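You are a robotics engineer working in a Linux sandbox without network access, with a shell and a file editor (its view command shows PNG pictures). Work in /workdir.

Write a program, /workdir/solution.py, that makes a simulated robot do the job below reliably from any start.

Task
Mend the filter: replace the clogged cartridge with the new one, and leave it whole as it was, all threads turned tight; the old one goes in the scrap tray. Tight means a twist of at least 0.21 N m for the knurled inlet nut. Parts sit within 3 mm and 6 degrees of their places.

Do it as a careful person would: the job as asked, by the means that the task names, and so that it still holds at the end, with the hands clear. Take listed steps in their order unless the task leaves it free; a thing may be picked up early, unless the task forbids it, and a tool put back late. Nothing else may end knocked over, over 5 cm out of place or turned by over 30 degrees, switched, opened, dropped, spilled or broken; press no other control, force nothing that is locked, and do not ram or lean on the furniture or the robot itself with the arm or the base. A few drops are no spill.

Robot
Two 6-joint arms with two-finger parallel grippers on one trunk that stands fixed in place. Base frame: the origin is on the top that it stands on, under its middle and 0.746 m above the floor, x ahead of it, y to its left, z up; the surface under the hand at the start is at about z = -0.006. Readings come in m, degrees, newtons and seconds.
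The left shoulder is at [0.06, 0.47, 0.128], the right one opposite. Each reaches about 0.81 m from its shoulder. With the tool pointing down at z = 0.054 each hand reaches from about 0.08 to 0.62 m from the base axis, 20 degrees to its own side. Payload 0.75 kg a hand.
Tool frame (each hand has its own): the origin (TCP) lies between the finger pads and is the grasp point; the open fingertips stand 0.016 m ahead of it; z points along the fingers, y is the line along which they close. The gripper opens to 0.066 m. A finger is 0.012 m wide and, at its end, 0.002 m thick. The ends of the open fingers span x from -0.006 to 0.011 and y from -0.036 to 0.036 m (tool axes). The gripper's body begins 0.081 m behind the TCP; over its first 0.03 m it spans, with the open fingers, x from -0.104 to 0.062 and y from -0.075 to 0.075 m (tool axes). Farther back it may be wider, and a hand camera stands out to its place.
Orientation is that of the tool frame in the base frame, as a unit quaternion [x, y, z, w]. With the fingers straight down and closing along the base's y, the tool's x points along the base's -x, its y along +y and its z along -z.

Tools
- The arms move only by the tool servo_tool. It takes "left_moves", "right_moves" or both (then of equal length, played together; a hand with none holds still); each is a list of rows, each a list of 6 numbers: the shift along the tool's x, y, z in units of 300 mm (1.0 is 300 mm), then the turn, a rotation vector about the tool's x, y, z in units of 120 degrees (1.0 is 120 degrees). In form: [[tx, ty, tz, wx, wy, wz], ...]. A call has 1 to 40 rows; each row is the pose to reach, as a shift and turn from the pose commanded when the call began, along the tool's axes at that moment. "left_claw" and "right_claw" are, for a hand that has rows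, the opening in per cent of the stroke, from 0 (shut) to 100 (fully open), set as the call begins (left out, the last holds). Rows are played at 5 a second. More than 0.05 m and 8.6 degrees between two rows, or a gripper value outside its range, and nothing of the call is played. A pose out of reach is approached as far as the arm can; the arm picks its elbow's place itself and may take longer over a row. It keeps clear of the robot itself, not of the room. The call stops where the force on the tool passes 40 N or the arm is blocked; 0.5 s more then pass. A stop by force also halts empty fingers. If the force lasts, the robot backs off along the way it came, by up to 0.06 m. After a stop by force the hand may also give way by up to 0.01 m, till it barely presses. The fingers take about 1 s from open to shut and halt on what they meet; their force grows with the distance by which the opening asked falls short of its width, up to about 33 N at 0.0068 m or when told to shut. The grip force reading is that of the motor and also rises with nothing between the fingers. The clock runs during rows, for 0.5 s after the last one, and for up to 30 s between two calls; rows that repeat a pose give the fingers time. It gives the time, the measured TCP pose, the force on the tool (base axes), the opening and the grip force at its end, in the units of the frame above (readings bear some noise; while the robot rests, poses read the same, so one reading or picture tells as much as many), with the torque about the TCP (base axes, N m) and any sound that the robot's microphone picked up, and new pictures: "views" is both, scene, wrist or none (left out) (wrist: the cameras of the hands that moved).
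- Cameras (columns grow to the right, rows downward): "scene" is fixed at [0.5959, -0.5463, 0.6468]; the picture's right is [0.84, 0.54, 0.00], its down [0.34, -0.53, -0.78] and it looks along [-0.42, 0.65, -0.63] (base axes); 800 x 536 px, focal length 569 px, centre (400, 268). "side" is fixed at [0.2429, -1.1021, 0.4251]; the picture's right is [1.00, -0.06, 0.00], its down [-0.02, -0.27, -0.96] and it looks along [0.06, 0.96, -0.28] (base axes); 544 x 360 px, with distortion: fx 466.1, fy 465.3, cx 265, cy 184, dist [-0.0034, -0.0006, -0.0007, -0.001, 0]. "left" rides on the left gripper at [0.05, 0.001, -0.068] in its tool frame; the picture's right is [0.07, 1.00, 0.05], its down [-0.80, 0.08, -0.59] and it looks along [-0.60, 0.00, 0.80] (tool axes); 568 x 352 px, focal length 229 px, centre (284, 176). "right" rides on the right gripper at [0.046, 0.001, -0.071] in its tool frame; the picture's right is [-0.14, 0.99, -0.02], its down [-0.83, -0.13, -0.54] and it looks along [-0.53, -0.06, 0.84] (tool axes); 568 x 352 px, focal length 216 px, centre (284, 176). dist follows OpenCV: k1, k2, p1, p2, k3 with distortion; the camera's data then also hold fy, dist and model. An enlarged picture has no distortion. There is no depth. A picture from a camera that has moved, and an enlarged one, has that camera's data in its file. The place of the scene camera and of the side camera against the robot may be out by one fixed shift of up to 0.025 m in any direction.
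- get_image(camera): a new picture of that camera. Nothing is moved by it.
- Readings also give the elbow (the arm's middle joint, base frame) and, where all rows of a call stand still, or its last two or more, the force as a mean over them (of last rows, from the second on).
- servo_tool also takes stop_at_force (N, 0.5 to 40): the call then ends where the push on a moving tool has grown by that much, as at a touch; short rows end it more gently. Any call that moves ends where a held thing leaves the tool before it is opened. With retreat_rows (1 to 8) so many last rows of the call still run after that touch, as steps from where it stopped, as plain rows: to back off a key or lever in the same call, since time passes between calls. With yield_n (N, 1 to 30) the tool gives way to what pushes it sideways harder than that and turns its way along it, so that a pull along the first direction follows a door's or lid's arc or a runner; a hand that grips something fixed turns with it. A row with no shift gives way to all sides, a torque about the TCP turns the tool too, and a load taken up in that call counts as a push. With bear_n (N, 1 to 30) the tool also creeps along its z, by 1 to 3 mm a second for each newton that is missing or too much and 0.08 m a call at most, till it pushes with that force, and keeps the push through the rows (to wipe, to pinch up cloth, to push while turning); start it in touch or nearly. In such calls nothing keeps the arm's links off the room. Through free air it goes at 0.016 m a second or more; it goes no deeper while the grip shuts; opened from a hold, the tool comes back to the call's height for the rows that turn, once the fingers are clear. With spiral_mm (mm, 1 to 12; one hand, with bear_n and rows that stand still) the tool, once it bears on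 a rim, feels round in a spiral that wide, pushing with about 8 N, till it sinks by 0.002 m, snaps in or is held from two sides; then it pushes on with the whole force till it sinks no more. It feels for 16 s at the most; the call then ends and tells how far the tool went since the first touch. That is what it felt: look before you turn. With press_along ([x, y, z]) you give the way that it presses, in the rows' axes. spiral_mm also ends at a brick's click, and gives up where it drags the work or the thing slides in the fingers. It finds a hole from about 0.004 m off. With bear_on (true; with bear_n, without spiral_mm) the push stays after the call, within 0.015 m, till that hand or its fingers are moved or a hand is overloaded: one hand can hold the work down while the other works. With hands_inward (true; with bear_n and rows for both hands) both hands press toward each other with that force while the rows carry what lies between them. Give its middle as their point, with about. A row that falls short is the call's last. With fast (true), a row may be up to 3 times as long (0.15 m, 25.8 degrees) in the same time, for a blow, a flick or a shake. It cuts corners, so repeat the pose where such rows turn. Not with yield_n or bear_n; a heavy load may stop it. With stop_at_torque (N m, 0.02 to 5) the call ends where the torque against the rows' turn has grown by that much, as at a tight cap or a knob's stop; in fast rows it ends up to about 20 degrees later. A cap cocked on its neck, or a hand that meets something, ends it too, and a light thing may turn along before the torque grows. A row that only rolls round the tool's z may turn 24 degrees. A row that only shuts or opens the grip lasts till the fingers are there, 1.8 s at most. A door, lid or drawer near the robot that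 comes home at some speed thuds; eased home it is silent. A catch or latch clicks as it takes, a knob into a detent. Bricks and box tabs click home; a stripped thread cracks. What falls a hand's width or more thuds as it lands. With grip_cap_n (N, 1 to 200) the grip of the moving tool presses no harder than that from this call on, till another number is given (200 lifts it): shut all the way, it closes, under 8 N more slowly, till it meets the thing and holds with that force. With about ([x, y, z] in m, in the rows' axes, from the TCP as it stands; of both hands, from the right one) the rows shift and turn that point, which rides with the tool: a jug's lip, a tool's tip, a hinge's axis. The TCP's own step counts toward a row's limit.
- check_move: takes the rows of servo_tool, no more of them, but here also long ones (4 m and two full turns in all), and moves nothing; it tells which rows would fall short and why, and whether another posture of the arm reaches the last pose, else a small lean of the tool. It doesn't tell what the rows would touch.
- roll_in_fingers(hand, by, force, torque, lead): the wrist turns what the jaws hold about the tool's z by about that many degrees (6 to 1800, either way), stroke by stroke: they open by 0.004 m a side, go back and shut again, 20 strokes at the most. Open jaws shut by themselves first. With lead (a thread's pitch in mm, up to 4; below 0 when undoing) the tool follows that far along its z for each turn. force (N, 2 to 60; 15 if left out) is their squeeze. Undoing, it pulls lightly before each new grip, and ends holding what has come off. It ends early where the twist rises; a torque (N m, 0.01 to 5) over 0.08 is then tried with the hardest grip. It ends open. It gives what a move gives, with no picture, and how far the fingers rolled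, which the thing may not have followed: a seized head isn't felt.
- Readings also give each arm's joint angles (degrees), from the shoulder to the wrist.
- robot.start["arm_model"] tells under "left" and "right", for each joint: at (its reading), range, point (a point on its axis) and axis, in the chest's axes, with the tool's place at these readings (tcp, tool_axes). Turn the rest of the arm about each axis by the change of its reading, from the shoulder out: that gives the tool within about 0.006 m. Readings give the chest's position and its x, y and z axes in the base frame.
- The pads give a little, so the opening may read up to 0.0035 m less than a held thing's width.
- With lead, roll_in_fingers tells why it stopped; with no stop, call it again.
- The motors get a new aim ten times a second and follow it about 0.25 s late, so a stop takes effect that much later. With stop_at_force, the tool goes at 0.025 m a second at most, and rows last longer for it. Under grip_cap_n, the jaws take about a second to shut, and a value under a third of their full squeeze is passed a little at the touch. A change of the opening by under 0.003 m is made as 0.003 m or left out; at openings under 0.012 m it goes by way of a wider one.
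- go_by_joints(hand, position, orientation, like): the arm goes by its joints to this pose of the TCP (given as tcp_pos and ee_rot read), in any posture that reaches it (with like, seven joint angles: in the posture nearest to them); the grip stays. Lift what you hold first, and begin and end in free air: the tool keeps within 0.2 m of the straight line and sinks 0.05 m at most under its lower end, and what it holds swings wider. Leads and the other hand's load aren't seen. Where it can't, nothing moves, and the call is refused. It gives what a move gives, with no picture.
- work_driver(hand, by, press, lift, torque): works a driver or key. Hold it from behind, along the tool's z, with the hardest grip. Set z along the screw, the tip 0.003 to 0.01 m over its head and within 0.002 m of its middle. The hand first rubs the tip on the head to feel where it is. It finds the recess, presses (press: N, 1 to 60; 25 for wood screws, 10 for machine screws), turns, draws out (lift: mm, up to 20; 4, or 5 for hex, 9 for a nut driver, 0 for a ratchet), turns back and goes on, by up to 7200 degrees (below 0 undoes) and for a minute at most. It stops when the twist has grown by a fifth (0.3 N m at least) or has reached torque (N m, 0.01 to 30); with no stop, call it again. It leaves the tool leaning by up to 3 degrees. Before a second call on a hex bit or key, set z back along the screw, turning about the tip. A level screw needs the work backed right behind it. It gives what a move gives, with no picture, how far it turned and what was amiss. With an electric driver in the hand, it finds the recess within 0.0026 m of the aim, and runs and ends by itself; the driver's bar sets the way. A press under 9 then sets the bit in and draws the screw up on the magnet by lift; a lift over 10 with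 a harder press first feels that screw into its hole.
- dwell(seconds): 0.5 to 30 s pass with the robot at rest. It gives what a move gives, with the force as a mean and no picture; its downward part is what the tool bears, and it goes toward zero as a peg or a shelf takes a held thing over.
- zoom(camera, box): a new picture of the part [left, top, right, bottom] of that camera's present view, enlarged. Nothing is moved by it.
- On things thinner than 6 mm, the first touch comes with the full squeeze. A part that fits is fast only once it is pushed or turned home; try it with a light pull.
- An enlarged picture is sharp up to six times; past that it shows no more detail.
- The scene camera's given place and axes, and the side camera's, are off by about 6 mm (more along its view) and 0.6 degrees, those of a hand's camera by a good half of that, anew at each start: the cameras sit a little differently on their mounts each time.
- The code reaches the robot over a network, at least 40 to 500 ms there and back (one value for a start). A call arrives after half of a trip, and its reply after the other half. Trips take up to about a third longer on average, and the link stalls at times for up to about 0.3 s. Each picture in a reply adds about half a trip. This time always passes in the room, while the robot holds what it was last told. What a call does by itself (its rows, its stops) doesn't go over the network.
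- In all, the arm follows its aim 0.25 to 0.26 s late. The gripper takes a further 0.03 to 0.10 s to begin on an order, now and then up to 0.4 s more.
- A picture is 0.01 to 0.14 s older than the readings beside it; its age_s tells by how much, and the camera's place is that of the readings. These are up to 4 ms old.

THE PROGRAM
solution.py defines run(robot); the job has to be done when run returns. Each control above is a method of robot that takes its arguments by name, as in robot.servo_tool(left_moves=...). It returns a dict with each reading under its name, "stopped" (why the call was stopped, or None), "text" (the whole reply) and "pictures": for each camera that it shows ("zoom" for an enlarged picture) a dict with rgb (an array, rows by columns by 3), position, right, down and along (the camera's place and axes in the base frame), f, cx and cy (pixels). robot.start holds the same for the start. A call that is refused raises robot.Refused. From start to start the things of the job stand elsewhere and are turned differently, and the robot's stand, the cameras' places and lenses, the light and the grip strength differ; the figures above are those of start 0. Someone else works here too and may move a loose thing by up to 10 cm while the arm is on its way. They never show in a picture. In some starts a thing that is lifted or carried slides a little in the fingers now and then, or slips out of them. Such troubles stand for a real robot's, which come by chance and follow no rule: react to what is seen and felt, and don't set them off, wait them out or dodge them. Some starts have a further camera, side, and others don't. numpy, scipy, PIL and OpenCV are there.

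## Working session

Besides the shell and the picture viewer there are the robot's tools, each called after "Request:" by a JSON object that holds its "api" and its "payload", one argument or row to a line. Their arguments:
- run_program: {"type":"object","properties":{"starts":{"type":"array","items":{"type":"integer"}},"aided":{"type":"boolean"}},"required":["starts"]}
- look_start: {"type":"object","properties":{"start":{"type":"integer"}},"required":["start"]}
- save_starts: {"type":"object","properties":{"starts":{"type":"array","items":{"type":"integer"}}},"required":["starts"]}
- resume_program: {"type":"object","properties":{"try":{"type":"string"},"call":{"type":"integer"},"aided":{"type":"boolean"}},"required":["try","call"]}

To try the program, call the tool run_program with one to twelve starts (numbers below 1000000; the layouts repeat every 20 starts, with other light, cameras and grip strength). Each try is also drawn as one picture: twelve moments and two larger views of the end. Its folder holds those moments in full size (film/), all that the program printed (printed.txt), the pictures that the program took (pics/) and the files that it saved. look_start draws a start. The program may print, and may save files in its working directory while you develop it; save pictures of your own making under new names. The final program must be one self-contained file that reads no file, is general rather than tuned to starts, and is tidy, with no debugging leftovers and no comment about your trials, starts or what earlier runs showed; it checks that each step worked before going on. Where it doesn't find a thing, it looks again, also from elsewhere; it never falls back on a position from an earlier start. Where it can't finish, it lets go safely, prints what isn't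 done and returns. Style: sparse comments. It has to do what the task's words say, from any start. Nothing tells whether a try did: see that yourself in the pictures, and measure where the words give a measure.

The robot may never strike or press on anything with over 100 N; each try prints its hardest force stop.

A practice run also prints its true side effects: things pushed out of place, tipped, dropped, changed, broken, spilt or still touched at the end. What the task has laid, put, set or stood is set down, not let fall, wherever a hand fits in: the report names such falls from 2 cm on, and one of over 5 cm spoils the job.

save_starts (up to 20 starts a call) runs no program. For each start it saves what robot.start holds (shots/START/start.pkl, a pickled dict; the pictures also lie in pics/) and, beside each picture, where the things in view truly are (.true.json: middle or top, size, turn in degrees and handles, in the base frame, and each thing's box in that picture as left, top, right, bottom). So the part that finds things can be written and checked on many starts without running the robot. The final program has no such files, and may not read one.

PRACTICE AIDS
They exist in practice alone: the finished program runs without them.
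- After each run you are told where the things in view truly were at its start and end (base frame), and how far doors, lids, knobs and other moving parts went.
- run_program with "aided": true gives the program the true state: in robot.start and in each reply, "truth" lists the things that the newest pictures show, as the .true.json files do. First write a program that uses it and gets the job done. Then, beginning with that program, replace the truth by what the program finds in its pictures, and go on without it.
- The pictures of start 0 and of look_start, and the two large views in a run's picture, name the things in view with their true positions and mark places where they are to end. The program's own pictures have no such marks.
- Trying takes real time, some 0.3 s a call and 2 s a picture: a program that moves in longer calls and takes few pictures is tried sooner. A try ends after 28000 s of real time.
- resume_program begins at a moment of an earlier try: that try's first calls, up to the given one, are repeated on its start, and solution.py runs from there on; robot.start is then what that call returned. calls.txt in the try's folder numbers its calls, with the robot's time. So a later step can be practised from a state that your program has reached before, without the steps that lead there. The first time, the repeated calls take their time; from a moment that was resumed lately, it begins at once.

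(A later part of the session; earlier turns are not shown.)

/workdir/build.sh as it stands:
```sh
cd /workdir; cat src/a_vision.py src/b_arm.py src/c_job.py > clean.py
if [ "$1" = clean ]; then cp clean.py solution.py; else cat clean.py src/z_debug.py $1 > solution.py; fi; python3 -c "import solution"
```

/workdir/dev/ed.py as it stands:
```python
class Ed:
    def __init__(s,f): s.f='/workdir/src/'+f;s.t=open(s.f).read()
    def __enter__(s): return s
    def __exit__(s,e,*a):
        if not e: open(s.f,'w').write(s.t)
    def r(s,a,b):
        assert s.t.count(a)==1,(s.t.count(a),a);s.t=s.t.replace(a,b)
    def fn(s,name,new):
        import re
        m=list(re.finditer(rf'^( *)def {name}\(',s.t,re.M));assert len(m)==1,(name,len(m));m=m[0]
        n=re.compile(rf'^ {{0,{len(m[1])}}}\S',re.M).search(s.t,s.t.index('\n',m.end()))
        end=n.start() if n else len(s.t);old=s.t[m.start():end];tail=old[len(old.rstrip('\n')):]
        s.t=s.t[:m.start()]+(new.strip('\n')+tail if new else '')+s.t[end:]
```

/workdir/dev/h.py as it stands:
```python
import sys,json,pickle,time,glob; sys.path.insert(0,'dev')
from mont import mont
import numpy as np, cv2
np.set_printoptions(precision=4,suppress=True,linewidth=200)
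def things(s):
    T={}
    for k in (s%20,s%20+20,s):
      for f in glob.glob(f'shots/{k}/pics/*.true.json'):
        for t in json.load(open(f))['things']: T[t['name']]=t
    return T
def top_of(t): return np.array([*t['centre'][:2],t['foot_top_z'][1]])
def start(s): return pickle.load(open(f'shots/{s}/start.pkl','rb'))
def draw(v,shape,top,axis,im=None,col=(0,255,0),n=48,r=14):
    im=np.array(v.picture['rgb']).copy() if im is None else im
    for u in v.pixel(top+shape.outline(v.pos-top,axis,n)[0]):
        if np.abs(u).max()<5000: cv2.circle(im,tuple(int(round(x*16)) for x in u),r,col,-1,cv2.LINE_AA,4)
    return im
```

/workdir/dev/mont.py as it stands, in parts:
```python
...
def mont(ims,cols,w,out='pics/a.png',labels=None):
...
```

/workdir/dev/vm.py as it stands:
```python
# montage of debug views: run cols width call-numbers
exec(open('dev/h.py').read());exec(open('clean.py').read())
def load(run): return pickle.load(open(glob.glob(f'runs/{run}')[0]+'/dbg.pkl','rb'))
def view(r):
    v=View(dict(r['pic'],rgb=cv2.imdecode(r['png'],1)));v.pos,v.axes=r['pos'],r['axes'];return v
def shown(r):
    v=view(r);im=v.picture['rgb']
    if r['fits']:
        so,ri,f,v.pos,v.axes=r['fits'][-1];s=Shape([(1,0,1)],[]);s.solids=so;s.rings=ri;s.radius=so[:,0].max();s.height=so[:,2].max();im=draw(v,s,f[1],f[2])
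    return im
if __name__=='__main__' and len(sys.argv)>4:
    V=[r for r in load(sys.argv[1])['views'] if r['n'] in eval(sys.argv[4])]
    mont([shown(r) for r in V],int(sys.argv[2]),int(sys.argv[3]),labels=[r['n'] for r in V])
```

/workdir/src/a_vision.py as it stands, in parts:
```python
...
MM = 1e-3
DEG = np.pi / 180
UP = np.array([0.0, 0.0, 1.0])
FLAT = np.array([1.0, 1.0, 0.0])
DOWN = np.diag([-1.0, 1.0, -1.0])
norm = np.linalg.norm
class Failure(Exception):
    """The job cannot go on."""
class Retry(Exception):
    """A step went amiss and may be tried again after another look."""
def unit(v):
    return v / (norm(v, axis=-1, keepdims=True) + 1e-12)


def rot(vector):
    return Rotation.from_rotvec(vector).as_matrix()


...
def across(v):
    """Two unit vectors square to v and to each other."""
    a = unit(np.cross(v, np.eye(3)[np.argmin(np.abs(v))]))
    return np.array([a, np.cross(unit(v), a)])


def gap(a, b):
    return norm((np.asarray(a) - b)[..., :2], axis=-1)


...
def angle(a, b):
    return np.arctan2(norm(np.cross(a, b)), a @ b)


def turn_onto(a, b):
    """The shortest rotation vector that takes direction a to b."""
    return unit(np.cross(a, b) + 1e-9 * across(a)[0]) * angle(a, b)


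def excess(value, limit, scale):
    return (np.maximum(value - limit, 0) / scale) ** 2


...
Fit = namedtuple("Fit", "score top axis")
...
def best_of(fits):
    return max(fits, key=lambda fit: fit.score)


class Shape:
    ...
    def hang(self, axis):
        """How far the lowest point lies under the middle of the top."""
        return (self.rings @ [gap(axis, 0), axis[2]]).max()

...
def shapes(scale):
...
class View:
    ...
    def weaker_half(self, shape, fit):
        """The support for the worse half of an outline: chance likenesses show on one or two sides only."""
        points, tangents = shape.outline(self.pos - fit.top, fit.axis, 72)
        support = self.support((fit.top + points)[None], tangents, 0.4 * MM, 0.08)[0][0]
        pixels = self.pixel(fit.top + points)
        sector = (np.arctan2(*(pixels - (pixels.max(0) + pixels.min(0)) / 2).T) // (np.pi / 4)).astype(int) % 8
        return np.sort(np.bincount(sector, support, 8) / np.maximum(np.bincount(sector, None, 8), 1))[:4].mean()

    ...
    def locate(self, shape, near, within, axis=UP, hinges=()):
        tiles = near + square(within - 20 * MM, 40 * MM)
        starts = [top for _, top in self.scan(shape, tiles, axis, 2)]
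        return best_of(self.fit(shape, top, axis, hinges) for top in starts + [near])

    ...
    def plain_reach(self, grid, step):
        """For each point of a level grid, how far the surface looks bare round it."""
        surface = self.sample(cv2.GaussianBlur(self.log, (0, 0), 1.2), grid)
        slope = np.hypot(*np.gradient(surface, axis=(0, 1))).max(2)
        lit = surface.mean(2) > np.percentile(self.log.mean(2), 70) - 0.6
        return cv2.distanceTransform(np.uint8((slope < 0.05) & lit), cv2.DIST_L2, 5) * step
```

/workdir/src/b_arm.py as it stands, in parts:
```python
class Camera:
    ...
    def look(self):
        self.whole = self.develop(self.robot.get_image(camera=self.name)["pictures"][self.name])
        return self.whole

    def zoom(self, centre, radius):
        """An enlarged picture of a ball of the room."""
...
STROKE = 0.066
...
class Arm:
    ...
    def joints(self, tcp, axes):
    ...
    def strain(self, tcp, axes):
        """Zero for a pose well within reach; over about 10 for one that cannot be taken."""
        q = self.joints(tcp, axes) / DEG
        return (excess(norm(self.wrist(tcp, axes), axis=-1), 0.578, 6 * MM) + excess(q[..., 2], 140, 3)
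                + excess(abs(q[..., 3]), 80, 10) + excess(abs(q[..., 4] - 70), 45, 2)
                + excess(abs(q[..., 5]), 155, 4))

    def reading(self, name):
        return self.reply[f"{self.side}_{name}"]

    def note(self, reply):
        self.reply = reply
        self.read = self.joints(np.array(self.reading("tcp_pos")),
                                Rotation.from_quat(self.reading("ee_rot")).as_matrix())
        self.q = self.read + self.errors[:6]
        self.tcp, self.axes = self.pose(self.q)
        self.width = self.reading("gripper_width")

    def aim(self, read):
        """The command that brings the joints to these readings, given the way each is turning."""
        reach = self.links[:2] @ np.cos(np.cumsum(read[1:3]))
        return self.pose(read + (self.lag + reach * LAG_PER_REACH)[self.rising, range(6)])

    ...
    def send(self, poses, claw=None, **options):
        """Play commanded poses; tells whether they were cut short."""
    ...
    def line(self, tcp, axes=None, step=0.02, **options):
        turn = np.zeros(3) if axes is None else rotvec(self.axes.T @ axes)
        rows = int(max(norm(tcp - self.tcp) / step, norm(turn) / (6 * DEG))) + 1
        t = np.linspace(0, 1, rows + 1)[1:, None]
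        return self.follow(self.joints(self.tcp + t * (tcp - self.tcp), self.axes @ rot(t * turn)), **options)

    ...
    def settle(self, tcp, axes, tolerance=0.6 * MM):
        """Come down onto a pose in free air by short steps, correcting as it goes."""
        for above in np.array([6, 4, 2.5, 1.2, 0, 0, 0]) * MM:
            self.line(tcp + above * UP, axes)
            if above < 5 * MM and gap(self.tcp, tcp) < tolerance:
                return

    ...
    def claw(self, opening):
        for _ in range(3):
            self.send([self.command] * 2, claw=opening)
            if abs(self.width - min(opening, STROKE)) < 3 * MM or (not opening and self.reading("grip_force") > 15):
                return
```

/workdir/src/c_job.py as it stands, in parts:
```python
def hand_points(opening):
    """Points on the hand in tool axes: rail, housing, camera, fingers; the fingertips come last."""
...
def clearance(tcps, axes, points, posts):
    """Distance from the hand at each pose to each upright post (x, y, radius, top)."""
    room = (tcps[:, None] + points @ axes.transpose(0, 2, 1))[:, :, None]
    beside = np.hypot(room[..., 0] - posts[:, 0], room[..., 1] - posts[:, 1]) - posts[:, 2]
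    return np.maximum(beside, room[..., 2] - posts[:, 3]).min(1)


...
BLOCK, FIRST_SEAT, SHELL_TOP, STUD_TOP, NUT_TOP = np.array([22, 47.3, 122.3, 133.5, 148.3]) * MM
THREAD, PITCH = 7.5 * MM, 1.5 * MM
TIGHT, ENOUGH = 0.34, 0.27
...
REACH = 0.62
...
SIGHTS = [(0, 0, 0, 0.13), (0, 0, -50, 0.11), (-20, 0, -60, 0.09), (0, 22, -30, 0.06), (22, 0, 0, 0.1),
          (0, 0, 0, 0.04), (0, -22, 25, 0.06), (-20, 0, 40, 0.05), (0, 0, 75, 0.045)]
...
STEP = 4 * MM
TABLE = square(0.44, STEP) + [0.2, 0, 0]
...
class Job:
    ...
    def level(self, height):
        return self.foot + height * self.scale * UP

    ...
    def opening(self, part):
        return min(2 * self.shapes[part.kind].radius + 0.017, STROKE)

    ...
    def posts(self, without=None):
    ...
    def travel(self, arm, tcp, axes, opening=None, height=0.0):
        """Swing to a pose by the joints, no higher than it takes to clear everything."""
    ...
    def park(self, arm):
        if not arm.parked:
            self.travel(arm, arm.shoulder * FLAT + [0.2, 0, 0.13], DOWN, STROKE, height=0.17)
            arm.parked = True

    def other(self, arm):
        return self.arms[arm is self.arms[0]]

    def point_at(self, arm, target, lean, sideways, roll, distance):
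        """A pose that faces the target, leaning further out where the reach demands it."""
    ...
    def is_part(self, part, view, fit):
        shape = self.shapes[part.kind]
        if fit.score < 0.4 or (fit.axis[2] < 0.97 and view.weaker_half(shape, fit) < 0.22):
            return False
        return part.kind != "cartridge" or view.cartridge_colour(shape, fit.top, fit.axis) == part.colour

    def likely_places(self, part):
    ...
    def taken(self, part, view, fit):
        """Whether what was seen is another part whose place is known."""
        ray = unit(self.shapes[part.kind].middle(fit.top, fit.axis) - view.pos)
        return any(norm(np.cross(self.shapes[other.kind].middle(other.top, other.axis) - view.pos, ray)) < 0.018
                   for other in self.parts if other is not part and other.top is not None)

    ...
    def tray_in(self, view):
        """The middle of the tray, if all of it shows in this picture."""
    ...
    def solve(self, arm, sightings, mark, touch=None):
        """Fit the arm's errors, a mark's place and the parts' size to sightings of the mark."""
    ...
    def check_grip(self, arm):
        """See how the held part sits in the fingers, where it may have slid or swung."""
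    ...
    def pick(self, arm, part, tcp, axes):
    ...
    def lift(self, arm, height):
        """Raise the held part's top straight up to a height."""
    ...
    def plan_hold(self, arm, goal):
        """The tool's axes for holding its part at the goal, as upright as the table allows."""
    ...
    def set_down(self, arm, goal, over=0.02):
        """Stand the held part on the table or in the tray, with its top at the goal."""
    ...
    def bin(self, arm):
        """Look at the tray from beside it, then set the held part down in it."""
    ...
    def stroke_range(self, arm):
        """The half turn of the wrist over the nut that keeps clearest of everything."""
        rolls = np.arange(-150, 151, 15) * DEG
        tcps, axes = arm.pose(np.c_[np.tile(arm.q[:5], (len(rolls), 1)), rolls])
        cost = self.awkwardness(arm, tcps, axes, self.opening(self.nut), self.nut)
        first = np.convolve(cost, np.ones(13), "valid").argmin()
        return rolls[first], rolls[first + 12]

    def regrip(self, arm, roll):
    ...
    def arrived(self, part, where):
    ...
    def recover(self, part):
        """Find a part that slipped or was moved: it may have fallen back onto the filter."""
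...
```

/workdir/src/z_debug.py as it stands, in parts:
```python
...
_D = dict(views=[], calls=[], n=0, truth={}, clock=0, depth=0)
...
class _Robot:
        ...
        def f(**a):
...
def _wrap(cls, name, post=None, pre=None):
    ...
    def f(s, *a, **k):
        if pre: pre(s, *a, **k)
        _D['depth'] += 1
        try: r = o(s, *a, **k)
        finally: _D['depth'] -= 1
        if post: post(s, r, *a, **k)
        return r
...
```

View /workdir/pics/a.png

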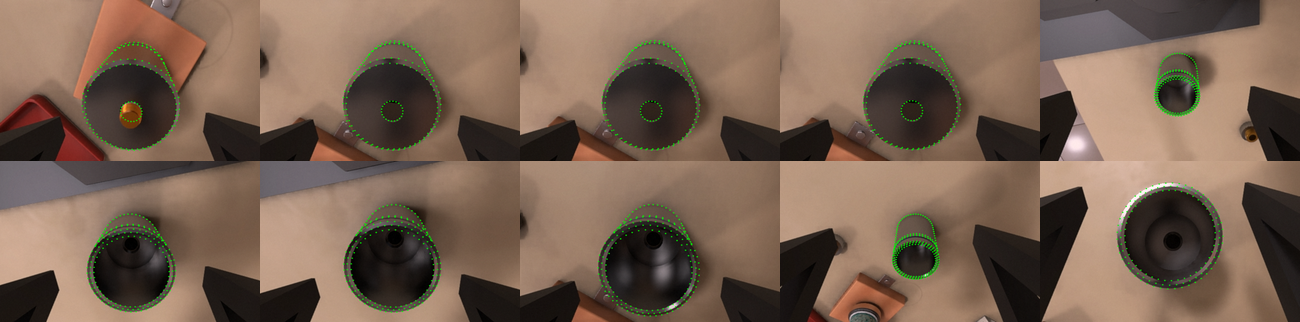

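```bash
cd /workdir && cp -r src src_v1 && cat > /tmp/e.py <<'E'
import sys; sys.path.insert(0,'dev')
from ed import Ed
with Ed('a_vision.py') as e:
    e.r("(27.5, 63), (27.5, 67)], scale)","(27.5, 63), (27.5, 67), (23.8, 81)], scale)")
    e.r("if red - blue > 0.6:","if red - blue > 0.4:")
    e.r("if red - green < -0.3:","if red - green < -0.25:")
    e.r('''        return cv2.distanceTransform(np.uint8((slope < 0.05) & lit), cv2.DIST_L2, 5) * step''','''        return inset((slope < 0.05) & lit) * step''')
    e.r('''# ---------------------------------------------------------------- seeing
''','''def inset(mask):
    """How many cells deep each cell lies within a mask."""
    return cv2.distanceTransform(np.uint8(mask), cv2.DIST_L2, 5)


# ---------------------------------------------------------------- seeing
''')
with Ed('b_arm.py') as e:
    e.fn('feel','''
    def feel(self, tcp, axes=None, force=7, share=1.0):
        """Go down to tcp by stages so short that the soft joints limit the push; tells if something was met."""
        stage = share * np.clip(0.045 * gap(tcp, self.shoulder) ** 2, 3 * MM, 10 * MM)
        for z in np.linspace(self.tcp[2], tcp[2], int(abs(tcp[2] - self.tcp[2]) / stage) + 2)[1:]:
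            cut = self.line(tcp * FLAT + z * UP, axes, 4 * MM, free=False)
            if cut or (self.tcp[2] - z > 2.5 * MM and self.reading("contact_force")[2] > force):
                self.relax()
                return True
        return False

    def relax(self):
        """Stop pushing against whatever holds the tool."""
        self.send([self.aim(self.read)] * 2)
''')
with Ed('c_job.py') as e:
    e.r("THREAD, PITCH = 7.5 * MM, 1.5 * MM","THREAD, PITCH = 10 * MM, 1.5 * MM")
    e.r('"nut": 7.5 * MM','"nut": 6.5 * MM')
    e.r("TIGHT, ENOUGH = 0.34, 0.27","TIGHT, ENOUGH = 0.3, 0.24")
    e.r('''        self.bare = np.zeros(TABLE.shape[:2])
''','''        self.bare = np.zeros(TABLE.shape[:2])  # how far the table is bare round each cell
        self.inland = np.ones(TABLE.shape[:2])  # how far each cell is from large things, such as the leaflet
        self.bumps = 0
''')
    e.r('''class Part:
''','''def cell(points):
    index = np.rint((points - TABLE[0, 0]) / STEP).astype(int).clip(0, len(TABLE) - 1)
    return index[..., 1], index[..., 0]


class Part:
''')
    e.fn('awkwardness','''
    def awkwardness(self, arm, tcps, axes, opening, without=None):
        points = hand_points(opening)
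        room = clearance(tcps, axes, points, self.posts(without))
        body = tcps[:, None] + points[:-8] @ axes.transpose(0, 2, 1) - self.table * UP
        roof = (self.inland[cell(body)] + 0.7 * np.maximum(body[..., 2], 0.06)).min(1)
        return (arm.strain(tcps, axes) + excess(-room, -0.022, 0.01).sum(1) + excess(-room, 0, 2 * MM).sum(1)
                + excess(-body[..., 2].min(1), -0.012, 3 * MM) + np.minimum(excess(-roof, -0.03, 0.02), 3)
                + 0.1 * arm.joints(tcps, axes)[:, 5] ** 2)

    def effort(self, arm, point):
        """The distance to a point, or more than the reach if the trunk is in the way."""
        way = (point - arm.shoulder) * FLAT
        share = np.clip(-(arm.shoulder @ way) / (way @ way), 0, 1)
        return norm(way) + (share < 1 and gap(arm.shoulder + share * way, 0) < 0.07)

    def arm_for(self, point, first):
        """The first arm if it reaches the point, else the nearer one."""
        return first if self.effort(first, point) < REACH else min(self.arms, key=lambda arm: self.effort(arm, point))
''')
    e.r('''        routes = []
        for z in np.arange(max(tcps[:, 2].min(), height), max(tcps[:, 2].max(), 0.26) + 0.02, 0.02):
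            sines = (wrists[:, 2] + np.maximum(z - tcps[:, 2], 0)) / spans
            raised = np.arcsin(np.minimum(sines, 0.9)) - np.arcsin(wrists[:, 2] / spans)
            raised = np.maximum(np.minimum(raised, 122 * DEG - ends[:, 4]), 0)
            corners = [ends[0], *(ends + raised[:, None] * [0, -1, 0, 0, 1, 0]), ends[1]]
''','''        detours, routes = [], []
        for z in np.arange(max(tcps[:, 2].min(), height), max(tcps[:, 2].max(), 0.26) + 0.02, 0.02):
            sines = (wrists[:, 2] + np.maximum(z - tcps[:, 2], 0)) / spans
            raised = np.arcsin(np.minimum(sines, 0.9)) - np.arcsin(wrists[:, 2] / spans)
            raised = np.maximum(np.minimum(raised, 122 * DEG - ends[:, 4]), 0)
            detours.append(ends + raised[:, None] * [0, -1, 0, 0, 1, 0])
        drawn_in = ends * [1, 0, 0, 0, 0, 1] + arm.joints(arm.shoulder + [0.22, 0, 0.14], DOWN)
        for detour in detours + [[detours[-1][0], *drawn_in, detours[-1][1]]]:
            corners = [ends[0], *detour, ends[1]]
''')
    e.r('''            routes.append((max((needed - clearance(*arm.pose(path), points, posts)).max(), 0), path))
            if routes[-1][0] == 0:
                break
''','''            routes.append((max((needed - clearance(*arm.pose(path), points, posts)).max(), 0) // (3 * MM), path))
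            if routes[-1][0] == 0:
                break
''')
    e.r('''            arm.line(arm.tcp - 0.02 * arm.axes[:, 2])
            raise Retry(f"the {arm.side} arm was held up: {arm.reply['stopped']}")
''','''            reason = f"the {arm.side} arm was held up: {arm.reply['stopped'] or 'out of reach'}"
            self.bumps += 1
            arm.line(arm.tcp - 0.05 * arm.axes[:, 2], step=5 * MM)
            raise (Retry if self.bumps < 5 else Failure)(reason)
''')
    e.r('''            yield camera.look()
''','''            yield self.chart(camera.look())
''')
    e.r('''                yield arm.camera.look()
''','''                yield self.chart(arm.camera.look())

    def chart(self, view):
        """Add the bare table that a picture shows to the map."""
        if self.foot is not None:
            self.bare = np.maximum(self.bare, view.plain_reach(TABLE + self.table * UP, STEP))
            if self.tray is None:
                self.tray = self.tray_in(view)
            known = [place for place in (self.foot, self.tray) if place is not None]
            doubtful = (self.bare < 0.035) & np.all([gap(TABLE, place) > 0.06 for place in known], 0)
            self.inland = inset(inset(doubtful) * STEP < 0.115) * STEP - 0.08
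        return view
''')
    e.r('''        tiles = tiles[near & (tiles[:, 0] > -0.1) & ((pixels > -20) & (pixels - 20 < size)).all(1)]
''','''        tiles = tiles[near & (self.inland[cell(tiles)] > -0.05) & ((pixels > -20) & (pixels - 20 < size)).all(1)]
''')
    e.r('''            if abs(stretch - 1) < 0.15:
''','''            if abs(stretch - 1) < 0.15 and self.inland[cell(middle)] > -0.025:
''')
    e.fn('search','''
    def search(self, part):
        """Find a part anywhere on the table."""
        for _ in range(2):
            if any(self.confirm(part, top, axis) for _, top, axis in self.likely_places(part)):
                return
        raise Failure(f"the {part} is nowhere to be seen")

    def confirm(self, part, top, axis):
        """Make sure of a find with a hand's camera from two sides, where a drawing would not pass."""
        shape, arm = self.shapes[part.kind], self.arm_for(top, self.main)
        middle = shape.middle(top, axis)
        for rolls, distance, doubt in (((0, -40, 40), 0.21, 0.06), ((-80, 80, -130, 130), 0.14, 0.04)):
            pose = self.vantage(arm, middle, 0, 0, rolls, distance + shape.height / 2)
            if not pose:
                return False
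            self.park(self.other(arm))
            self.travel(arm, *pose, STROKE, height=0.2 * (doubt > 0.05))
            view = arm.camera.zoom(middle, shape.height / 2 + doubt + 0.015)
            fit = self.right_way(arm, part, view, view.locate(shape, top, doubt, axis, across(axis)))
            _, top, axis = fit
            above = top[2] - shape.hang(axis) - self.table
            if not self.is_part(part, view, fit) or self.taken(part, view, fit) or not -0.03 < above < 0.06:
                return False
            top = top - (not arm.calibrated) * above * UP
            middle = shape.middle(top, axis)
        part.top, part.axis, part.lost = top, axis, False
        return True

    def right_way(self, arm, part, view, fit):
        """Settle which end of a loose part is its top; of a cartridge's like ends, the handier one."""
        shape = self.shapes[part.kind]
        over = Fit(fit.score, fit.top - shape.height * fit.axis, -fit.axis)
        if part.kind == "cartridge":
            return fit if fit.axis @ (2 * UP + unit((arm.shoulder - fit.top) * FLAT)) > 0 else over
        return best_of([fit, view.fit(shape, over.top, over.axis, across(over.axis))])
''')
    e.r('''    # ---- finding things
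''','''    def vantage(self, arm, target, lean, sideways, rolls, distance):
        """A pose that faces the target and is clear of everything, further back if need be."""
        for back in (0, 0.03, 0.06):
            poses = [self.point_at(arm, target, lean, sideways, roll, distance + back) for roll in rolls]
            rated = [(self.awkwardness(arm, pose[0][None], pose[1][None], STROKE)[0], pose[:2]) for pose in poses if pose]
            cost, pose = min(rated, key=lambda item: item[0], default=(np.inf, None))
            if cost < 2.5 + 40 * back:
                return pose
        return None

    # ---- finding things
''')
    e.r("[0.05 if arm is self.main else 3 * MM] * 3, 0.03]","[0.05] * 3 if arm is self.main else [0.01, 0.01, 2 * MM], 0.03]")
    e.fn('calibrate','''
    def calibrate(self, arm, kind, mark, axis=UP):
        """Learn an arm's errors by looking at a part from all round."""
        shape, sightings = self.shapes[kind], []
        base = (self.point_at(arm, mark, 0, 0, 0, 0.06) or [0])[-1]
        proud = (shape.hang(-axis) if axis[2] < 0.9 else 0) * UP
        for lean, sideways, roll, distance in SIGHTS:
            pose = self.vantage(arm, mark + proud, lean + base, sideways, [roll], distance)
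            if not pose:
                continue
            self.travel(arm, *pose, STROKE, height=0 if sightings else 0.24)
            doubt = 0.06 if len(sightings) < 2 else 0.02
            view = arm.camera.zoom(mark - 0.02 * axis, doubt + 0.025)
            fit = view.locate(shape, mark, doubt, axis, across(axis))
            if fit.score > 0.35:
                sightings.append((view, (fit.top - view.pos) @ view.axes))
                mark, _ = self.solve(arm, sightings, mark)
            elif not sightings and distance < 0.1:
                break
        if len(sightings) < (5 if arm is self.main else 4):
            arm.errors = np.zeros(12)
            arm.note(arm.reply)
            raise Retry(f"the {arm.side} camera did not make out the {kind}")
        arm.calibrated = True
        return mark, [view for view, _ in sightings]
''')
    e.r('''        arm.settle(contact + 7 * MM * UP, axes, MM)
        if arm.feel(contact - 7 * MM * UP, axes, 4, MM) and abs(arm.tcp[2] - contact[2]) < 6 * MM:
            top, size = self.solve(arm, sightings, top, (arm.read, offset[2] - 0.3 * MM))
''','''        arm.settle(contact + 7 * MM * UP, axes, MM)
        if arm.feel(contact - 13 * MM * UP, axes, share=0.5) and abs(arm.tcp[2] - contact[2]) < 8 * MM:
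            top, size = self.solve(arm, sightings, top, (arm.read, offset[2] - 0.5 * MM))
''')
    e.r('''            self.bare = np.maximum(self.bare, view.plain_reach(TABLE + self.table * UP, STEP))
            if self.tray is None:
                self.tray = self.tray_in(view)
            if view.camera in self.fixed:''','''            if view.camera in self.fixed:''')
    e.r('''        cost += excess(-gap(TABLE, 0), -0.16, 0.015) + excess(-gap(TABLE, self.tray), -0.13, 0.012)
''','''        cost += excess(-gap(TABLE, 0), -0.16, 0.015) + excess(-gap(TABLE, self.tray), -0.13, 0.012)
        cost += excess(-TABLE[..., 0], -0.08, 5 * MM) + excess(-self.inland, -0.13, 0.05)
''')
    e.r('''        if not self.is_part(part, view, fit):
            return False
        if angle(fit.axis, UP) < 8 * DEG:''','''        if part not in self.stack:
            fit = self.right_way(arm, part, view, fit)
        if not self.is_part(part, view, fit):
            return False
        if angle(fit.axis, UP) < 8 * DEG:''')
    e.r('''        fit = view.fit(shape, top, axis, [hinge])
        slides''','''        slides''')
    e.r('''        moved = view.fit(shape, *best_of(guesses)[1:], [hinge])
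        if moved.score > fit.score + 0.03:
            fit = moved
        if fit.score > 0.3:
            if angle(fit.axis, axis) < 2.5 * DEG:
                fit = view.fit(shape, fit.top, axis)
''','''        swung = best_of(view.fit(shape, *start, [hinge]) for start in ((top, axis), best_of(guesses)[1:]))
        fit = best_of(view.fit(shape, start, axis) for start in (top, swung.top))
        if swung.score > fit.score + 0.04 and angle(swung.axis, axis) > 2.5 * DEG:
            fit = swung
        if fit.score > 0.3:
''')
    e.r('''        for _ in range(2):
            if not arm.feel(tcp, axes, 8, 4 * MM):
                break
        else:
            tcp = tcp * FLAT + (arm.tcp[2] + 3 * MM) * UP
        if norm(arm.tcp - tcp) > 2 * MM:
''','''        if arm.feel(tcp, axes):
            if arm.tcp[2] - tcp[2] > 0.012:
                arm.line(arm.tcp + 0.03 * UP)
                raise Retry(f"the fingers found no room beside the {part}")
            tcp = tcp * FLAT + (arm.tcp[2] + 2.5 * MM) * UP
        if norm(arm.tcp - tcp) > 2 * MM:
''')
    e.r('''            arm.feel(arm.tcp + (height - top[2]) * UP, None, 20, 5 * MM)
''','''            arm.line(arm.tcp + (height - top[2]) * UP, step=5 * MM, free=False)
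''')
    e.r('''        for _ in range(5):
            arm.line(arm.tcp + (height''','''        for _ in range(3):
            arm.line(arm.tcp + (height''')
    e.fn('release','''
    def release(self, arm):
        part, arm.held = arm.held, None
        part.top, part.axis = arm.tcp + arm.axes @ part.grip[0], arm.axes @ part.grip[1]
        arm.claw(self.opening(part))
        clear = part.top[2] + self.shapes[part.kind].hang(-part.axis)
        if gap(part.top, self.foot) < 8 * MM:
            self.stack.append(part)
            clear = max(clear, self.level(STUD_TOP)[2] - 0.015)
        arm.line(arm.tcp * FLAT + (clear + 0.04) * UP)
''')
    e.r('''        for _ in range(3):
            if not arm.feel(tcp - 8 * MM * UP, axes, 5, 2 * MM) or arm.tcp[2] < tcp[2] + 4 * MM:
                return self.release(arm)
        if arm.tcp[2] < tcp[2] + 9 * MM:
''','''        arm.feel(tcp - 12 * MM * UP, axes)
        if arm.tcp[2] < tcp[2] + 10 * MM:
''')
    e.fn('thread_on','''
    def thread_on(self, arm):
        """Lower the held part over the stud onto its seat."""
        part = arm.held
        seat, height = self.seat(part) + (part is self.nut) * THREAD * UP, self.shapes[part.kind].height
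        for nudge in np.array([(0, 0), (1.5, 0), (-1.5, 0), (0, 1.5), (0, -1.5)]) * MM:
            for _ in range(3):
                axes, before = self.plan_hold(arm, seat), part.grip
                self.travel(arm, self.raised(part, seat) - axes @ part.grip[0], axes)
                self.check_grip(arm)
                if norm(before[0] - part.grip[0]) < 3 * MM and angle(before[1], part.grip[1]) < 4 * DEG:
                    break
            if self.askew(part):
                raise Retry(f"the {part} sits askew in the fingers")
            axes = rot(turn_onto(axes @ part.grip[1], UP)) @ axes
            offset = axes @ (np.r_[nudge, 0] - part.grip[0])
            arm.settle(self.level(STUD_TOP) + (height + 2 * MM) * UP + offset, axes)
            goal = seat + offset
            for force in (9, 12, 15):
                start = arm.tcp[2]
                arm.feel(goal - 0.012 * UP, axes, force)
                if arm.tcp[2] < goal[2] + 2 * MM or start - arm.tcp[2] < MM:
                    break
                goal = arm.tcp * FLAT + goal * UP
            part.top = self.check_grip(arm)
            if part.top[2] < seat[2] + 4 * MM and gap(part.top, seat) < 5 * MM:
                return self.screw_on(arm) if part is self.nut else self.release(arm)
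            print(f"the {part} caught on its way down")
            self.lift(arm, self.raised(part, seat)[2])
        raise Retry(f"the {part} would not go on")

    def askew(self, part):
        skew = angle(part.grip[1], -UP)
        return skew > 28 * DEG or (part is self.nut and (skew > 5 * DEG or gap(part.grip[0], 0) > 3.5 * MM))
''')
    e.r('''            if gap(arm.tcp, tcp) < MM and abs(arm.tcp[2] - tcp[2]) < 1.5 * MM:
''','''            if gap(arm.tcp, tcp) < 1.7 * MM and -2 * MM < arm.tcp[2] - tcp[2] < 3 * MM:
''')
    e.r('''            self.nut.top = self.foot * FLAT + min(self.nut.top[2] + PITCH / 2, free + MM) * UP
            if self.nut.top[2] > free - PITCH / 2:
                start = arm.tcp
                arm.line(start + 7 * MM * UP, step=3 * MM, free=False)
                if arm.tcp[2] - start[2] > 4 * MM and arm.width > 0.024:
                    self.nut.top = self.nut.top + arm.tcp - start
                    return
                arm.line(start, free=False)
''','''            self.nut.top = self.foot * FLAT + min(self.nut.top[2] + PITCH / 2, free) * UP
            if self.nut.top[2] > free - 3 * MM:
                start = arm.tcp
                cut = arm.line(start + 7 * MM * UP, step=3 * MM, free=False)
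                rise, pull = arm.tcp[2] - start[2], -arm.reading("contact_force")[2]
                if not cut and rise > (1.5 + 0.2 * pull) * MM and arm.width > 0.024:
                    self.nut.top = self.nut.top + arm.tcp - start
                    return
                arm.relax()
''')
    e.fn('screw_on','''
    def screw_on(self, arm):
        """Run the nut down by half turns, the last ones slowly, and tighten it."""
        nut, arm.held = self.nut, None
        self.stack.append(nut)
        low, high = self.stroke_range(arm)
        seat = self.seat(nut)
        left, idle = nut.top[2] - seat[2], [0.0]
        for stroke in range(26):
            if stroke:
                self.regrip(arm, low)
            start = arm.q[5]
            turn = max(high - start, 0)
            met = arm.roll(turn, -PITCH * turn / (2 * np.pi), (15 if stroke < 8 else 1.5) * DEG, stop_at_torque=0.15)
            left = max(left - PITCH * (arm.q[5] - start) / (2 * np.pi), 0)
            nut.top, nut.axis = seat + left * UP, UP
            if not met:
                idle.append(arm.reading("ft_torque")[2])
            elif left < THREAD / 2:
                self.twist = self.tighten(arm, TIGHT, np.median(idle))
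                if self.twist > ENOUGH:
                    break
            elif self.tighten(arm, 0.15, np.median(idle)) > 0.15:
                print("the nut binds far above its seat")
                break
        arm.claw(self.opening(nut))
        arm.line(arm.tcp + 0.045 * UP)
''')
    e.fn('tighten','''
    def tighten(self, arm, wanted, idle):
        """Turn on by single degrees to the twist wanted; gives the highest twist beyond the idle one."""
        twists = []
        for _ in range(14):
            arm.roll(DEG)
            twists.append(arm.reading("ft_torque")[2] - idle)
            if twists[-1] > wanted:
                break
        return max(twists)
''')
    e.r('''            self.recover(part)
            if where != "aside" and self.arrived(part, where):
                return True
        last = self.main
        if where == "tray" and gap(self.tray, last.shoulder) > REACH - 0.01:
            last = self.other(last)
        arm = self.main if part in self.stack else last
        if part not in self.stack and gap(part.top, arm.shoulder) > max(REACH, gap(part.top, self.other(arm).shoulder)):
            arm = self.other(arm)
        self.park(self.other(arm))
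        if not arm.calibrated:
            mark = self.stack[-1] if self.stack else part
            self.calibrate(arm, mark.kind, mark.top)
''','''            self.recover(part)
        last = self.arm_for(self.tray, self.main) if where == "tray" else self.main
        arm = self.main if part in self.stack else self.arm_for(part.top, last)
        self.park(self.other(arm))
        if not arm.calibrated:
            self.calibrate_on(arm, part)
''')
    e.r('''            if norm(part.top - top) < 8 * MM and angle(part.axis, axis) < 5 * DEG:
                break
        self.pick(arm, part, tcp + part.top - top, axes)

        if arm is not last or where == "aside":
            self.set_down(arm, goal)
        elif where == "tray":
            self.bin(arm)
        else:
''','''            if norm(part.top - top) < 8 * MM and angle(part.axis, axis) < 6 * DEG:
                break
        else:
            raise Retry(f"the looks at the {part} do not agree")
        self.pick(arm, part, tcp + part.top - top, axes)

        if arm is not last or where == "aside":
            self.set_down(arm, goal)
        elif where == "tray":
            self.bin(arm)
        elif not self.askew(part):
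''')
    e.r("        if gap(self.tray, arm.shoulder) < REACH + 0.01:\n","        if self.arm_for(self.tray, arm) is arm:\n")
    e.r("REACH = 0.62","REACH = 0.615")
    e.r('''    def measure_filter(self''','''    def calibrate_on(self, arm, part):
        try:
            part.top, _ = self.calibrate(arm, part.kind, part.top, part.axis)
        except Retry:
            part.lost = True
            raise

    def measure_filter(self''')
    e.fn('finish','')
    e.r("except (Retry, self.robot.Refused) as trouble:\n                print","except (Failure, Retry, self.robot.Refused) as trouble:\n                print")
with Ed('z_debug.py') as e:
    e.r('''def _p(*a): print(f"[{_D['n']:3d} {_D['clock']:5.0f}]" + ' ' * _D['depth'], *a)''','''import builtins
def _p(*a):
    with open('log.txt', 'a') as f: builtins.print(f"[{_D['n']:3d} {_D['clock']:5.0f}]" + ' ' * _D['depth'], *a, file=f)
def print(*a): builtins.print(*a); _p('>>', *a)''')
    e.r("'step', 'search',","'step', 'search', 'confirm',")
    e.r("_wrap(Job, '__init__'","_wrap(Job, 'is_part', lambda j, r, p, v, f: _p('is_part', r, f'{f.score:.2f} half {v.weaker_half(j.shapes[p.kind], f):.2f} axis', f.axis))\n_wrap(Job, '__init__'")
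E
python3 /tmp/e.py && sh build.sh && ls
```

```text
build.sh
clean.py
dev
pics
runs
shots
solution.py
src
src_v1
start0
```

```bash
cd /workdir && cat > /tmp/e.py <<'E'
import sys; sys.path.insert(0,'dev')
from ed import Ed
with Ed('c_job.py') as e:
    e.fn('vantage','''
    def vantage(self, arm, target, lean, sideways, rolls, distance):
        """A pose that faces the target and is clear of everything, further back if need be."""
        rated = []
        for roll, back in product(rolls, (0, 0.03, 0.06)):
            pose = self.point_at(arm, target, lean, sideways, roll, distance + back)
            if pose and clearance(pose[0][None], pose[1][None], hand_points(STROKE), self.posts()).min() > 0.02:
                rated.append((self.awkwardness(arm, pose[0][None], pose[1][None], STROKE)[0] + 40 * back, pose[:2]))
        return cheapest(rated)
''')
    e.r("min(plans, key=lambda plan: plan[0])[1]","cheapest(plans)")
    e.r("min(routes, key=lambda route: route[0])[1]","cheapest(routes)")
    e.r("for _ in range(12):\n            try","for _ in range(16):\n            try")
with Ed('a_vision.py') as e:
    e.r("import compress","import compress, product")
    e.r('''def inset(mask)''','''def cheapest(options):
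    """Of (cost, choice) pairs, the choice that costs least."""
    return min(options, key=lambda option: option[0], default=(0, None))[1]


def inset(mask)''')
E
python3 /tmp/e.py && sh build.sh
```

```text
(no output)
```

Request:
{"api": "run_program", "payload": {
  "starts": [2,12],
  "aided": true
}}

```text
start 2: the program ran to its end; ended at 849 s after 485 calls; force stops 0; side effects: none; picture: runs/016_start2/film.png
truly, at the start (base frame, m): new cartridge middle [0.206, -0.029, 0.005], turned -155.0 degrees; filter shell middle [0.198, 0.158, 0.077], turned -82.0 degrees; knurled inlet nut middle [0.198, 0.158, 0.131], turned -82.0 degrees; scrap top [0.285, -0.142, -0.003], turned -87.0 degrees; leaflet middle [0.458, 0.111, 0.127], turned -88.0 degrees
truly, at the end (base frame, m): new cartridge middle [0.197, 0.157, 0.077], turned -154.0 degrees; filter shell middle [0.198, 0.157, 0.077], turned -73.0 degrees; knurled inlet nut middle [0.198, 0.158, 0.131], turned -115.0 degrees; clogged cartridge middle [0.287, -0.139, 0.009], turned -112.0 degrees; scrap top [0.285, -0.142, -0.003], turned -87.0 degrees; scrap tray middle [0.285, -0.142, 0.003], turned -87.0 degrees; leaflet middle [0.477, 0.099, 0.127], turned -93.0 degrees
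The filter is mended; the nut took 0.31 N m.

start 12: the program ran to its end; ended at 866 s after 438 calls; force stops 0; side effects: none; picture: runs/016_start12/film.png
truly, at the start (base frame, m): new cartridge middle [0.08, -0.072, 0.004], turned -124.0 degrees; filter shell middle [0.269, -0.002, 0.073], turned -95.0 degrees; knurled inlet nut middle [0.269, -0.002, 0.127], turned 104.0 degrees; scrap top [0.317, -0.288, -0.004], turned -86.0 degrees; scrap tray middle [0.317, -0.288, 0.003], turned -86.0 degrees
truly, at the end (base frame, m): new cartridge middle [0.269, -0.002, 0.073], turned -116.0 degrees; filter shell middle [0.269, -0.002, 0.073], turned -104.0 degrees; knurled inlet nut middle [0.269, -0.002, 0.126], turned -41.0 degrees; clogged cartridge middle [0.32, -0.287, 0.007], turned 175.0 degrees; scrap top [0.317, -0.288, -0.004], turned -86.0 degrees; scrap tray middle [0.317, -0.288, 0.003], turned -86.0 degrees
The filter is mended; the nut took 0.38 N m.
```

```bash
cd /workdir && cat > dev/ev.py <<'E'
# events: moves of things that were not held, biggest forces
exec(open('dev/vm.py').read().split("if __name__")[0])
for run in sorted(glob.glob(f'runs/{sys.argv[1]}*'),key=lambda x:int(x.split('start')[1])):
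    D=load(run[5:]);last={};o=[]
    for r in D['views']:
        for n in ('leaflet','scrap tray'):
            t=r['truth'].get(n)
            if t:
                if n in last and gap(t['centre'],np.array(last[n][1]))>.002: o.append(f"{n} moved {gap(t['centre'],np.array(last[n][1]))*1e3:.0f} in {last[n][0]}..{r['n']}")
                last[n]=r['n'],t['centre']
    F=sorted(((round(norm(rep[sd+'_contact_force'])),n) for n,sd,a,rep in D['calls']),reverse=True)[:3]
    print(run[5:],o,'F',F)
E
python3 dev/ev.py 016; grep -v "locate\|colour\|is_part\|roll" runs/016_start2/log.txt | cut -c1-150 | sed -n '3,62p'
```

```text
016_start2 ['leaflet moved 18 in 153..155', 'leaflet moved 5 in 155..165'] F [(25, 116), (21, 134), (20, 109)]
016_start12 [] F [(20, 306), (20, 269), (20, 241)]
[ 23    42]   solve 9 [193.9 156.9 145.3] k 1.0117 [ 0.  -0.2  0.3  0.   0.7  2.1] [ 0.3  0.3 -0.5] res [0.1 0.1 0.1 0.2 0.2 0.2 0.1 0.1 0.1]
[ 23    42]  solve 9 [194.  157.5 117.4] k 1.0083 [-0.  -0.   0.3  0.1  0.8  1.6] [0.4 0.5 0.6] res [0.1 0.  0.1 0.2 0.4 0.2 0.1 0.2 0. ]
[ 26    50]  settle [-0.3 -0.6  4.5] rot [-0.1  0.2  0.2] calls 2
[ 33    57]  feel True left [ 0.2  0.6 12.8] F [-0.2, -0.9, 10.7]
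[ 33    57]  solve 9 [194.  157.5 117.3] k 1.0058 [0.  0.  0.3 0.1 0.8 1.7] [0.3 0.5 0.9] res [0.1 0.  0.1 0.2 0.4 0.2 0.1 0.2 0. ]
[ 34    58] FILTER foot [193.9 157.4  -5.8] k 1.0058 nut slack 0.3 [('filter shell', [0.198, 0.158, 0.077], [0.035, 0.118]), ('knurled inlet nut', [0.
[ 39    64]  tray_in scene [ 284.6 -150.1   -2.3] [0.285, -0.142, 0.003]
[ 40    64]  SEARCH new cartridge
[ 47    64]   CONFIRM new cartridge [201.7 -31.7  17.9] [-17.4  19.4 999.7]
[ 51    80] shifts [array([ -9.3,   3.8, -11.8]), array([-7.9, -9.2, -4.4])]
[ 51    80] STEP nut aside
[ 51    80]  spot [280.  272.   20.4] bare 0.06
[ 51    80]  plan left [193.9 157.4 137.2] q [-66.8 -79.7  97.5   0.   72.2   3.2] lean 0
[ 53    84]  sight nut True [193.6 157.5 143.4] TRUE err [-4.4 -0.5 -1.6] tilt 0
[ 55    87]  settle [0.7 0.2 4.2] rot [0.  0.1 0.2] calls 2
[ 61    94]  feel False left [ 0.5  0.6 -0.3] F [-0.3, -0.3, 2.9]
[ 61    94]  UNSCREW left
[124   214]  grip nut 0.63 [-1.1 -0.4 -5.2] [-0.1 -0. ] w 0.0304 top-foot [ -0.    0.7 173.3] TRUE err [-4.1 -0.9 -3.5] tilt 1
[124   214]  SET_DOWN left [280.  272.   20.4]
[126   219]   grip nut 0.62 [-1.  -0.6 -5.2] [-0.1  0. ] w 0.0304 top-foot [ 88.4 117.4  45.9] TRUE err [-3.6 -1.2 -2.8] tilt 0
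[135   230]   feel True left [-0.2 -1.   7.6] F [0.0, -0.8, 9.0]
[138   233]  sight nut True [280.5 270.9  16.6] TRUE err [-3.5 -1.1 -3.4] tilt 0
[138   233] STEP shell aside
[138   233]  spot [396.  364.   75.7] bare 0.053
[138   233]  plan left [193.9 157.4  97.3] q [-66.8 -76.9 102.3   0.   64.6   3.2] lean 0
[140   238]  sight shell True [193.5 157.4 116.9] TRUE err [-4.5 -0.6 -1.1] tilt 0
[142   241]  settle [0.3 0.1 2.8] rot [-0.  -0.2 -0.1] calls 2
[150   251]  feel False left [-0.2  0.3  0.1] F [0.6, -1.1, 2.6]
[153   258]  grip shell 0.66 [ -0.2   0.  -18.2] [-0.1 -0. ] w 0.0535 top-foot [  0.5  -0.4 228.7] TRUE err [-4.5  0.1 -2. ] tilt 0
[153   258]  SET_DOWN left [396.  364.   75.7]
[155   263]   grip shell 0.64 [ -0.2  -0.3 -18.6] [-0.1 -0. ] w 0.0535 top-foot [202.7 211.4 101.4] TRUE err [-4.4 -1.2 -2.4] tilt 1
[162   272]   feel True left [2.9 1.9 9.8] F [1.1, -0.9, 9.5]
[165   276]  sight shell True [399.1 366.2  73.9] TRUE err [-3.9  0.2 -2.1] tilt 0
[167   281] sight carbon cartridge True [193.7 157.6 110.8] TRUE err [-4.3 -0.4 -1.2] tilt 0
[167   281] STEP carbon cartridge aside
[167   281]  spot [272.   40.   17.4] bare 0.061
[167   281]  plan left [193.9 157.4 108.7] q [-66.8 -77.8 101.1   0.   66.8   3.2] lean 0
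[169   283]  sight carbon cartridge True [193.7 157.4 110.8] TRUE err [-4.3 -0.6 -1.2] tilt 0
[171   286]  settle [-0.4 -0.2  3.6] rot [ 0.   0.1 -0.3] calls 2
[176   292]  feel False left [0.4 0.1 0.2] F [1.0, 0.9, 2.8]
[179   296]  grip carbon cartridge 0.65 [ 0.1 -0.4 -1.3] [-0.2  0. ] w 0.0419 top-foot [  0.4  -0.2 170.3] TRUE err [-4.7 -0.8 -2.5] tilt 0
[179   296]  SET_DOWN left [272.   40.   17.4]
[181   300]   grip carbon cartridge 0.69 [-0.1 -0.4 -1.6] [-0.2  0. ] w 0.0419 top-foot [  77.8 -116.4   39.7] TRUE err [-4.2  0.  -3. ] tilt 0
[186   307]   feel True left [ 0.7 -2.   8.2] F [1.7, -3.2, 9.3]
[189   311]  sight carbon cartridge True [273.1  38.4  14.1] TRUE err [-3.9  0.4 -2.9] tilt 0
[191   314] sight clogged cartridge True [194.2 157.9  88.2] TRUE err [-3.8 -0.1  0.2] tilt 0
[191   314] STEP clogged cartridge tray
[191   314]  spot [128.  -84.   17.4] bare 0.065
[191   314]  plan left [193.9 157.4  85.6] q [-66.8 -75.9 103.6   0.   62.4   3.2] lean 0
[193   316]  sight clogged cartridge True [194.5 157.8  88.3] TRUE err [-3.5 -0.2  0.3] tilt 0
[197   321]  settle [0.  0.3 0.6] rot [-0.1 -0.1  0. ] calls 4
[202   327]  feel False left [-0.   0.2  1.4] F [-0.2, -0.7, 2.9]
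[205   333]  grip clogged cartridge 0.79 [-0.4 -0.3 -0.7] [ 0.1 -0. ] w 0.0419 top-foot [  0.8   0.  171.7] TRUE err [-4.3 -0.6 -2.1] tilt 0
[205   333]  SET_DOWN left [128.  -84.   17.4]
[207   338]   grip clogged cartridge 0.81 [-0.5 -0.2 -0.3] [0.1 0. ] w 0.0419 top-foot [ -68.6 -237.9   39.2] TRUE err [-4.7  0.5 -4.5] tilt 0
[211   343]   feel True left [-2.2 -1.6  7.2] F [0.4, -7.5, 11.1]
[214   347]  sight clogged cartridge True [126.2 -85.3  13.1] TRUE err [-3.8  0.7 -3.9] tilt 0
[214   347] STEP clogged cartridge tray
[215   355]  CALIBRATE right cartridge [126.2 -85.3  13.1] [   0.    0. 1000.]
[232   385]   solve 8 [129.2 -86.7  15.5] k 1.0021 [-0.   0.1 -0.3 -0.6  0.9 -1.3] [ 0.4 -0.6 -5.6] res [0.1 0.  0.2 0.2 0.1 0.3 0.1 0. ]
```

```bash
cd /workdir && cat > /tmp/t.py <<'E'
exec(open('dev/vm.py').read())
ims=[]
for run in ('015_start5','015_start8'):
    V=[r for r in load(run)['views'] if r['cam']=='left' and r['pic']['f']<260 and r['n']>100 and r['tool'][0][2]>.22][:4]
    b=np.zeros(TABLE.shape[:2])
    for r in V:
        v=view(r);ims.append(cv2.resize(v.picture['rgb'],(300,186)));b=np.maximum(b,v.plain_reach(TABLE,STEP))
    if V:
        inside=inset(inset(b<.035)*STEP<.115)*STEP-.08
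        im=np.dstack([np.clip(b/.08,0,1)*255]*3);im[inside<-.025]=im[inside<-.025]*.6+[100,0,0];ims.append(cv2.resize(np.uint8(im),(300,300)))
ims=[np.vstack([i,np.zeros((300-len(i),300,3),np.uint8)]) for i in ims]
mont(ims,5,260)
E
python3 /tmp/t.py
```

```text
(no output)
```

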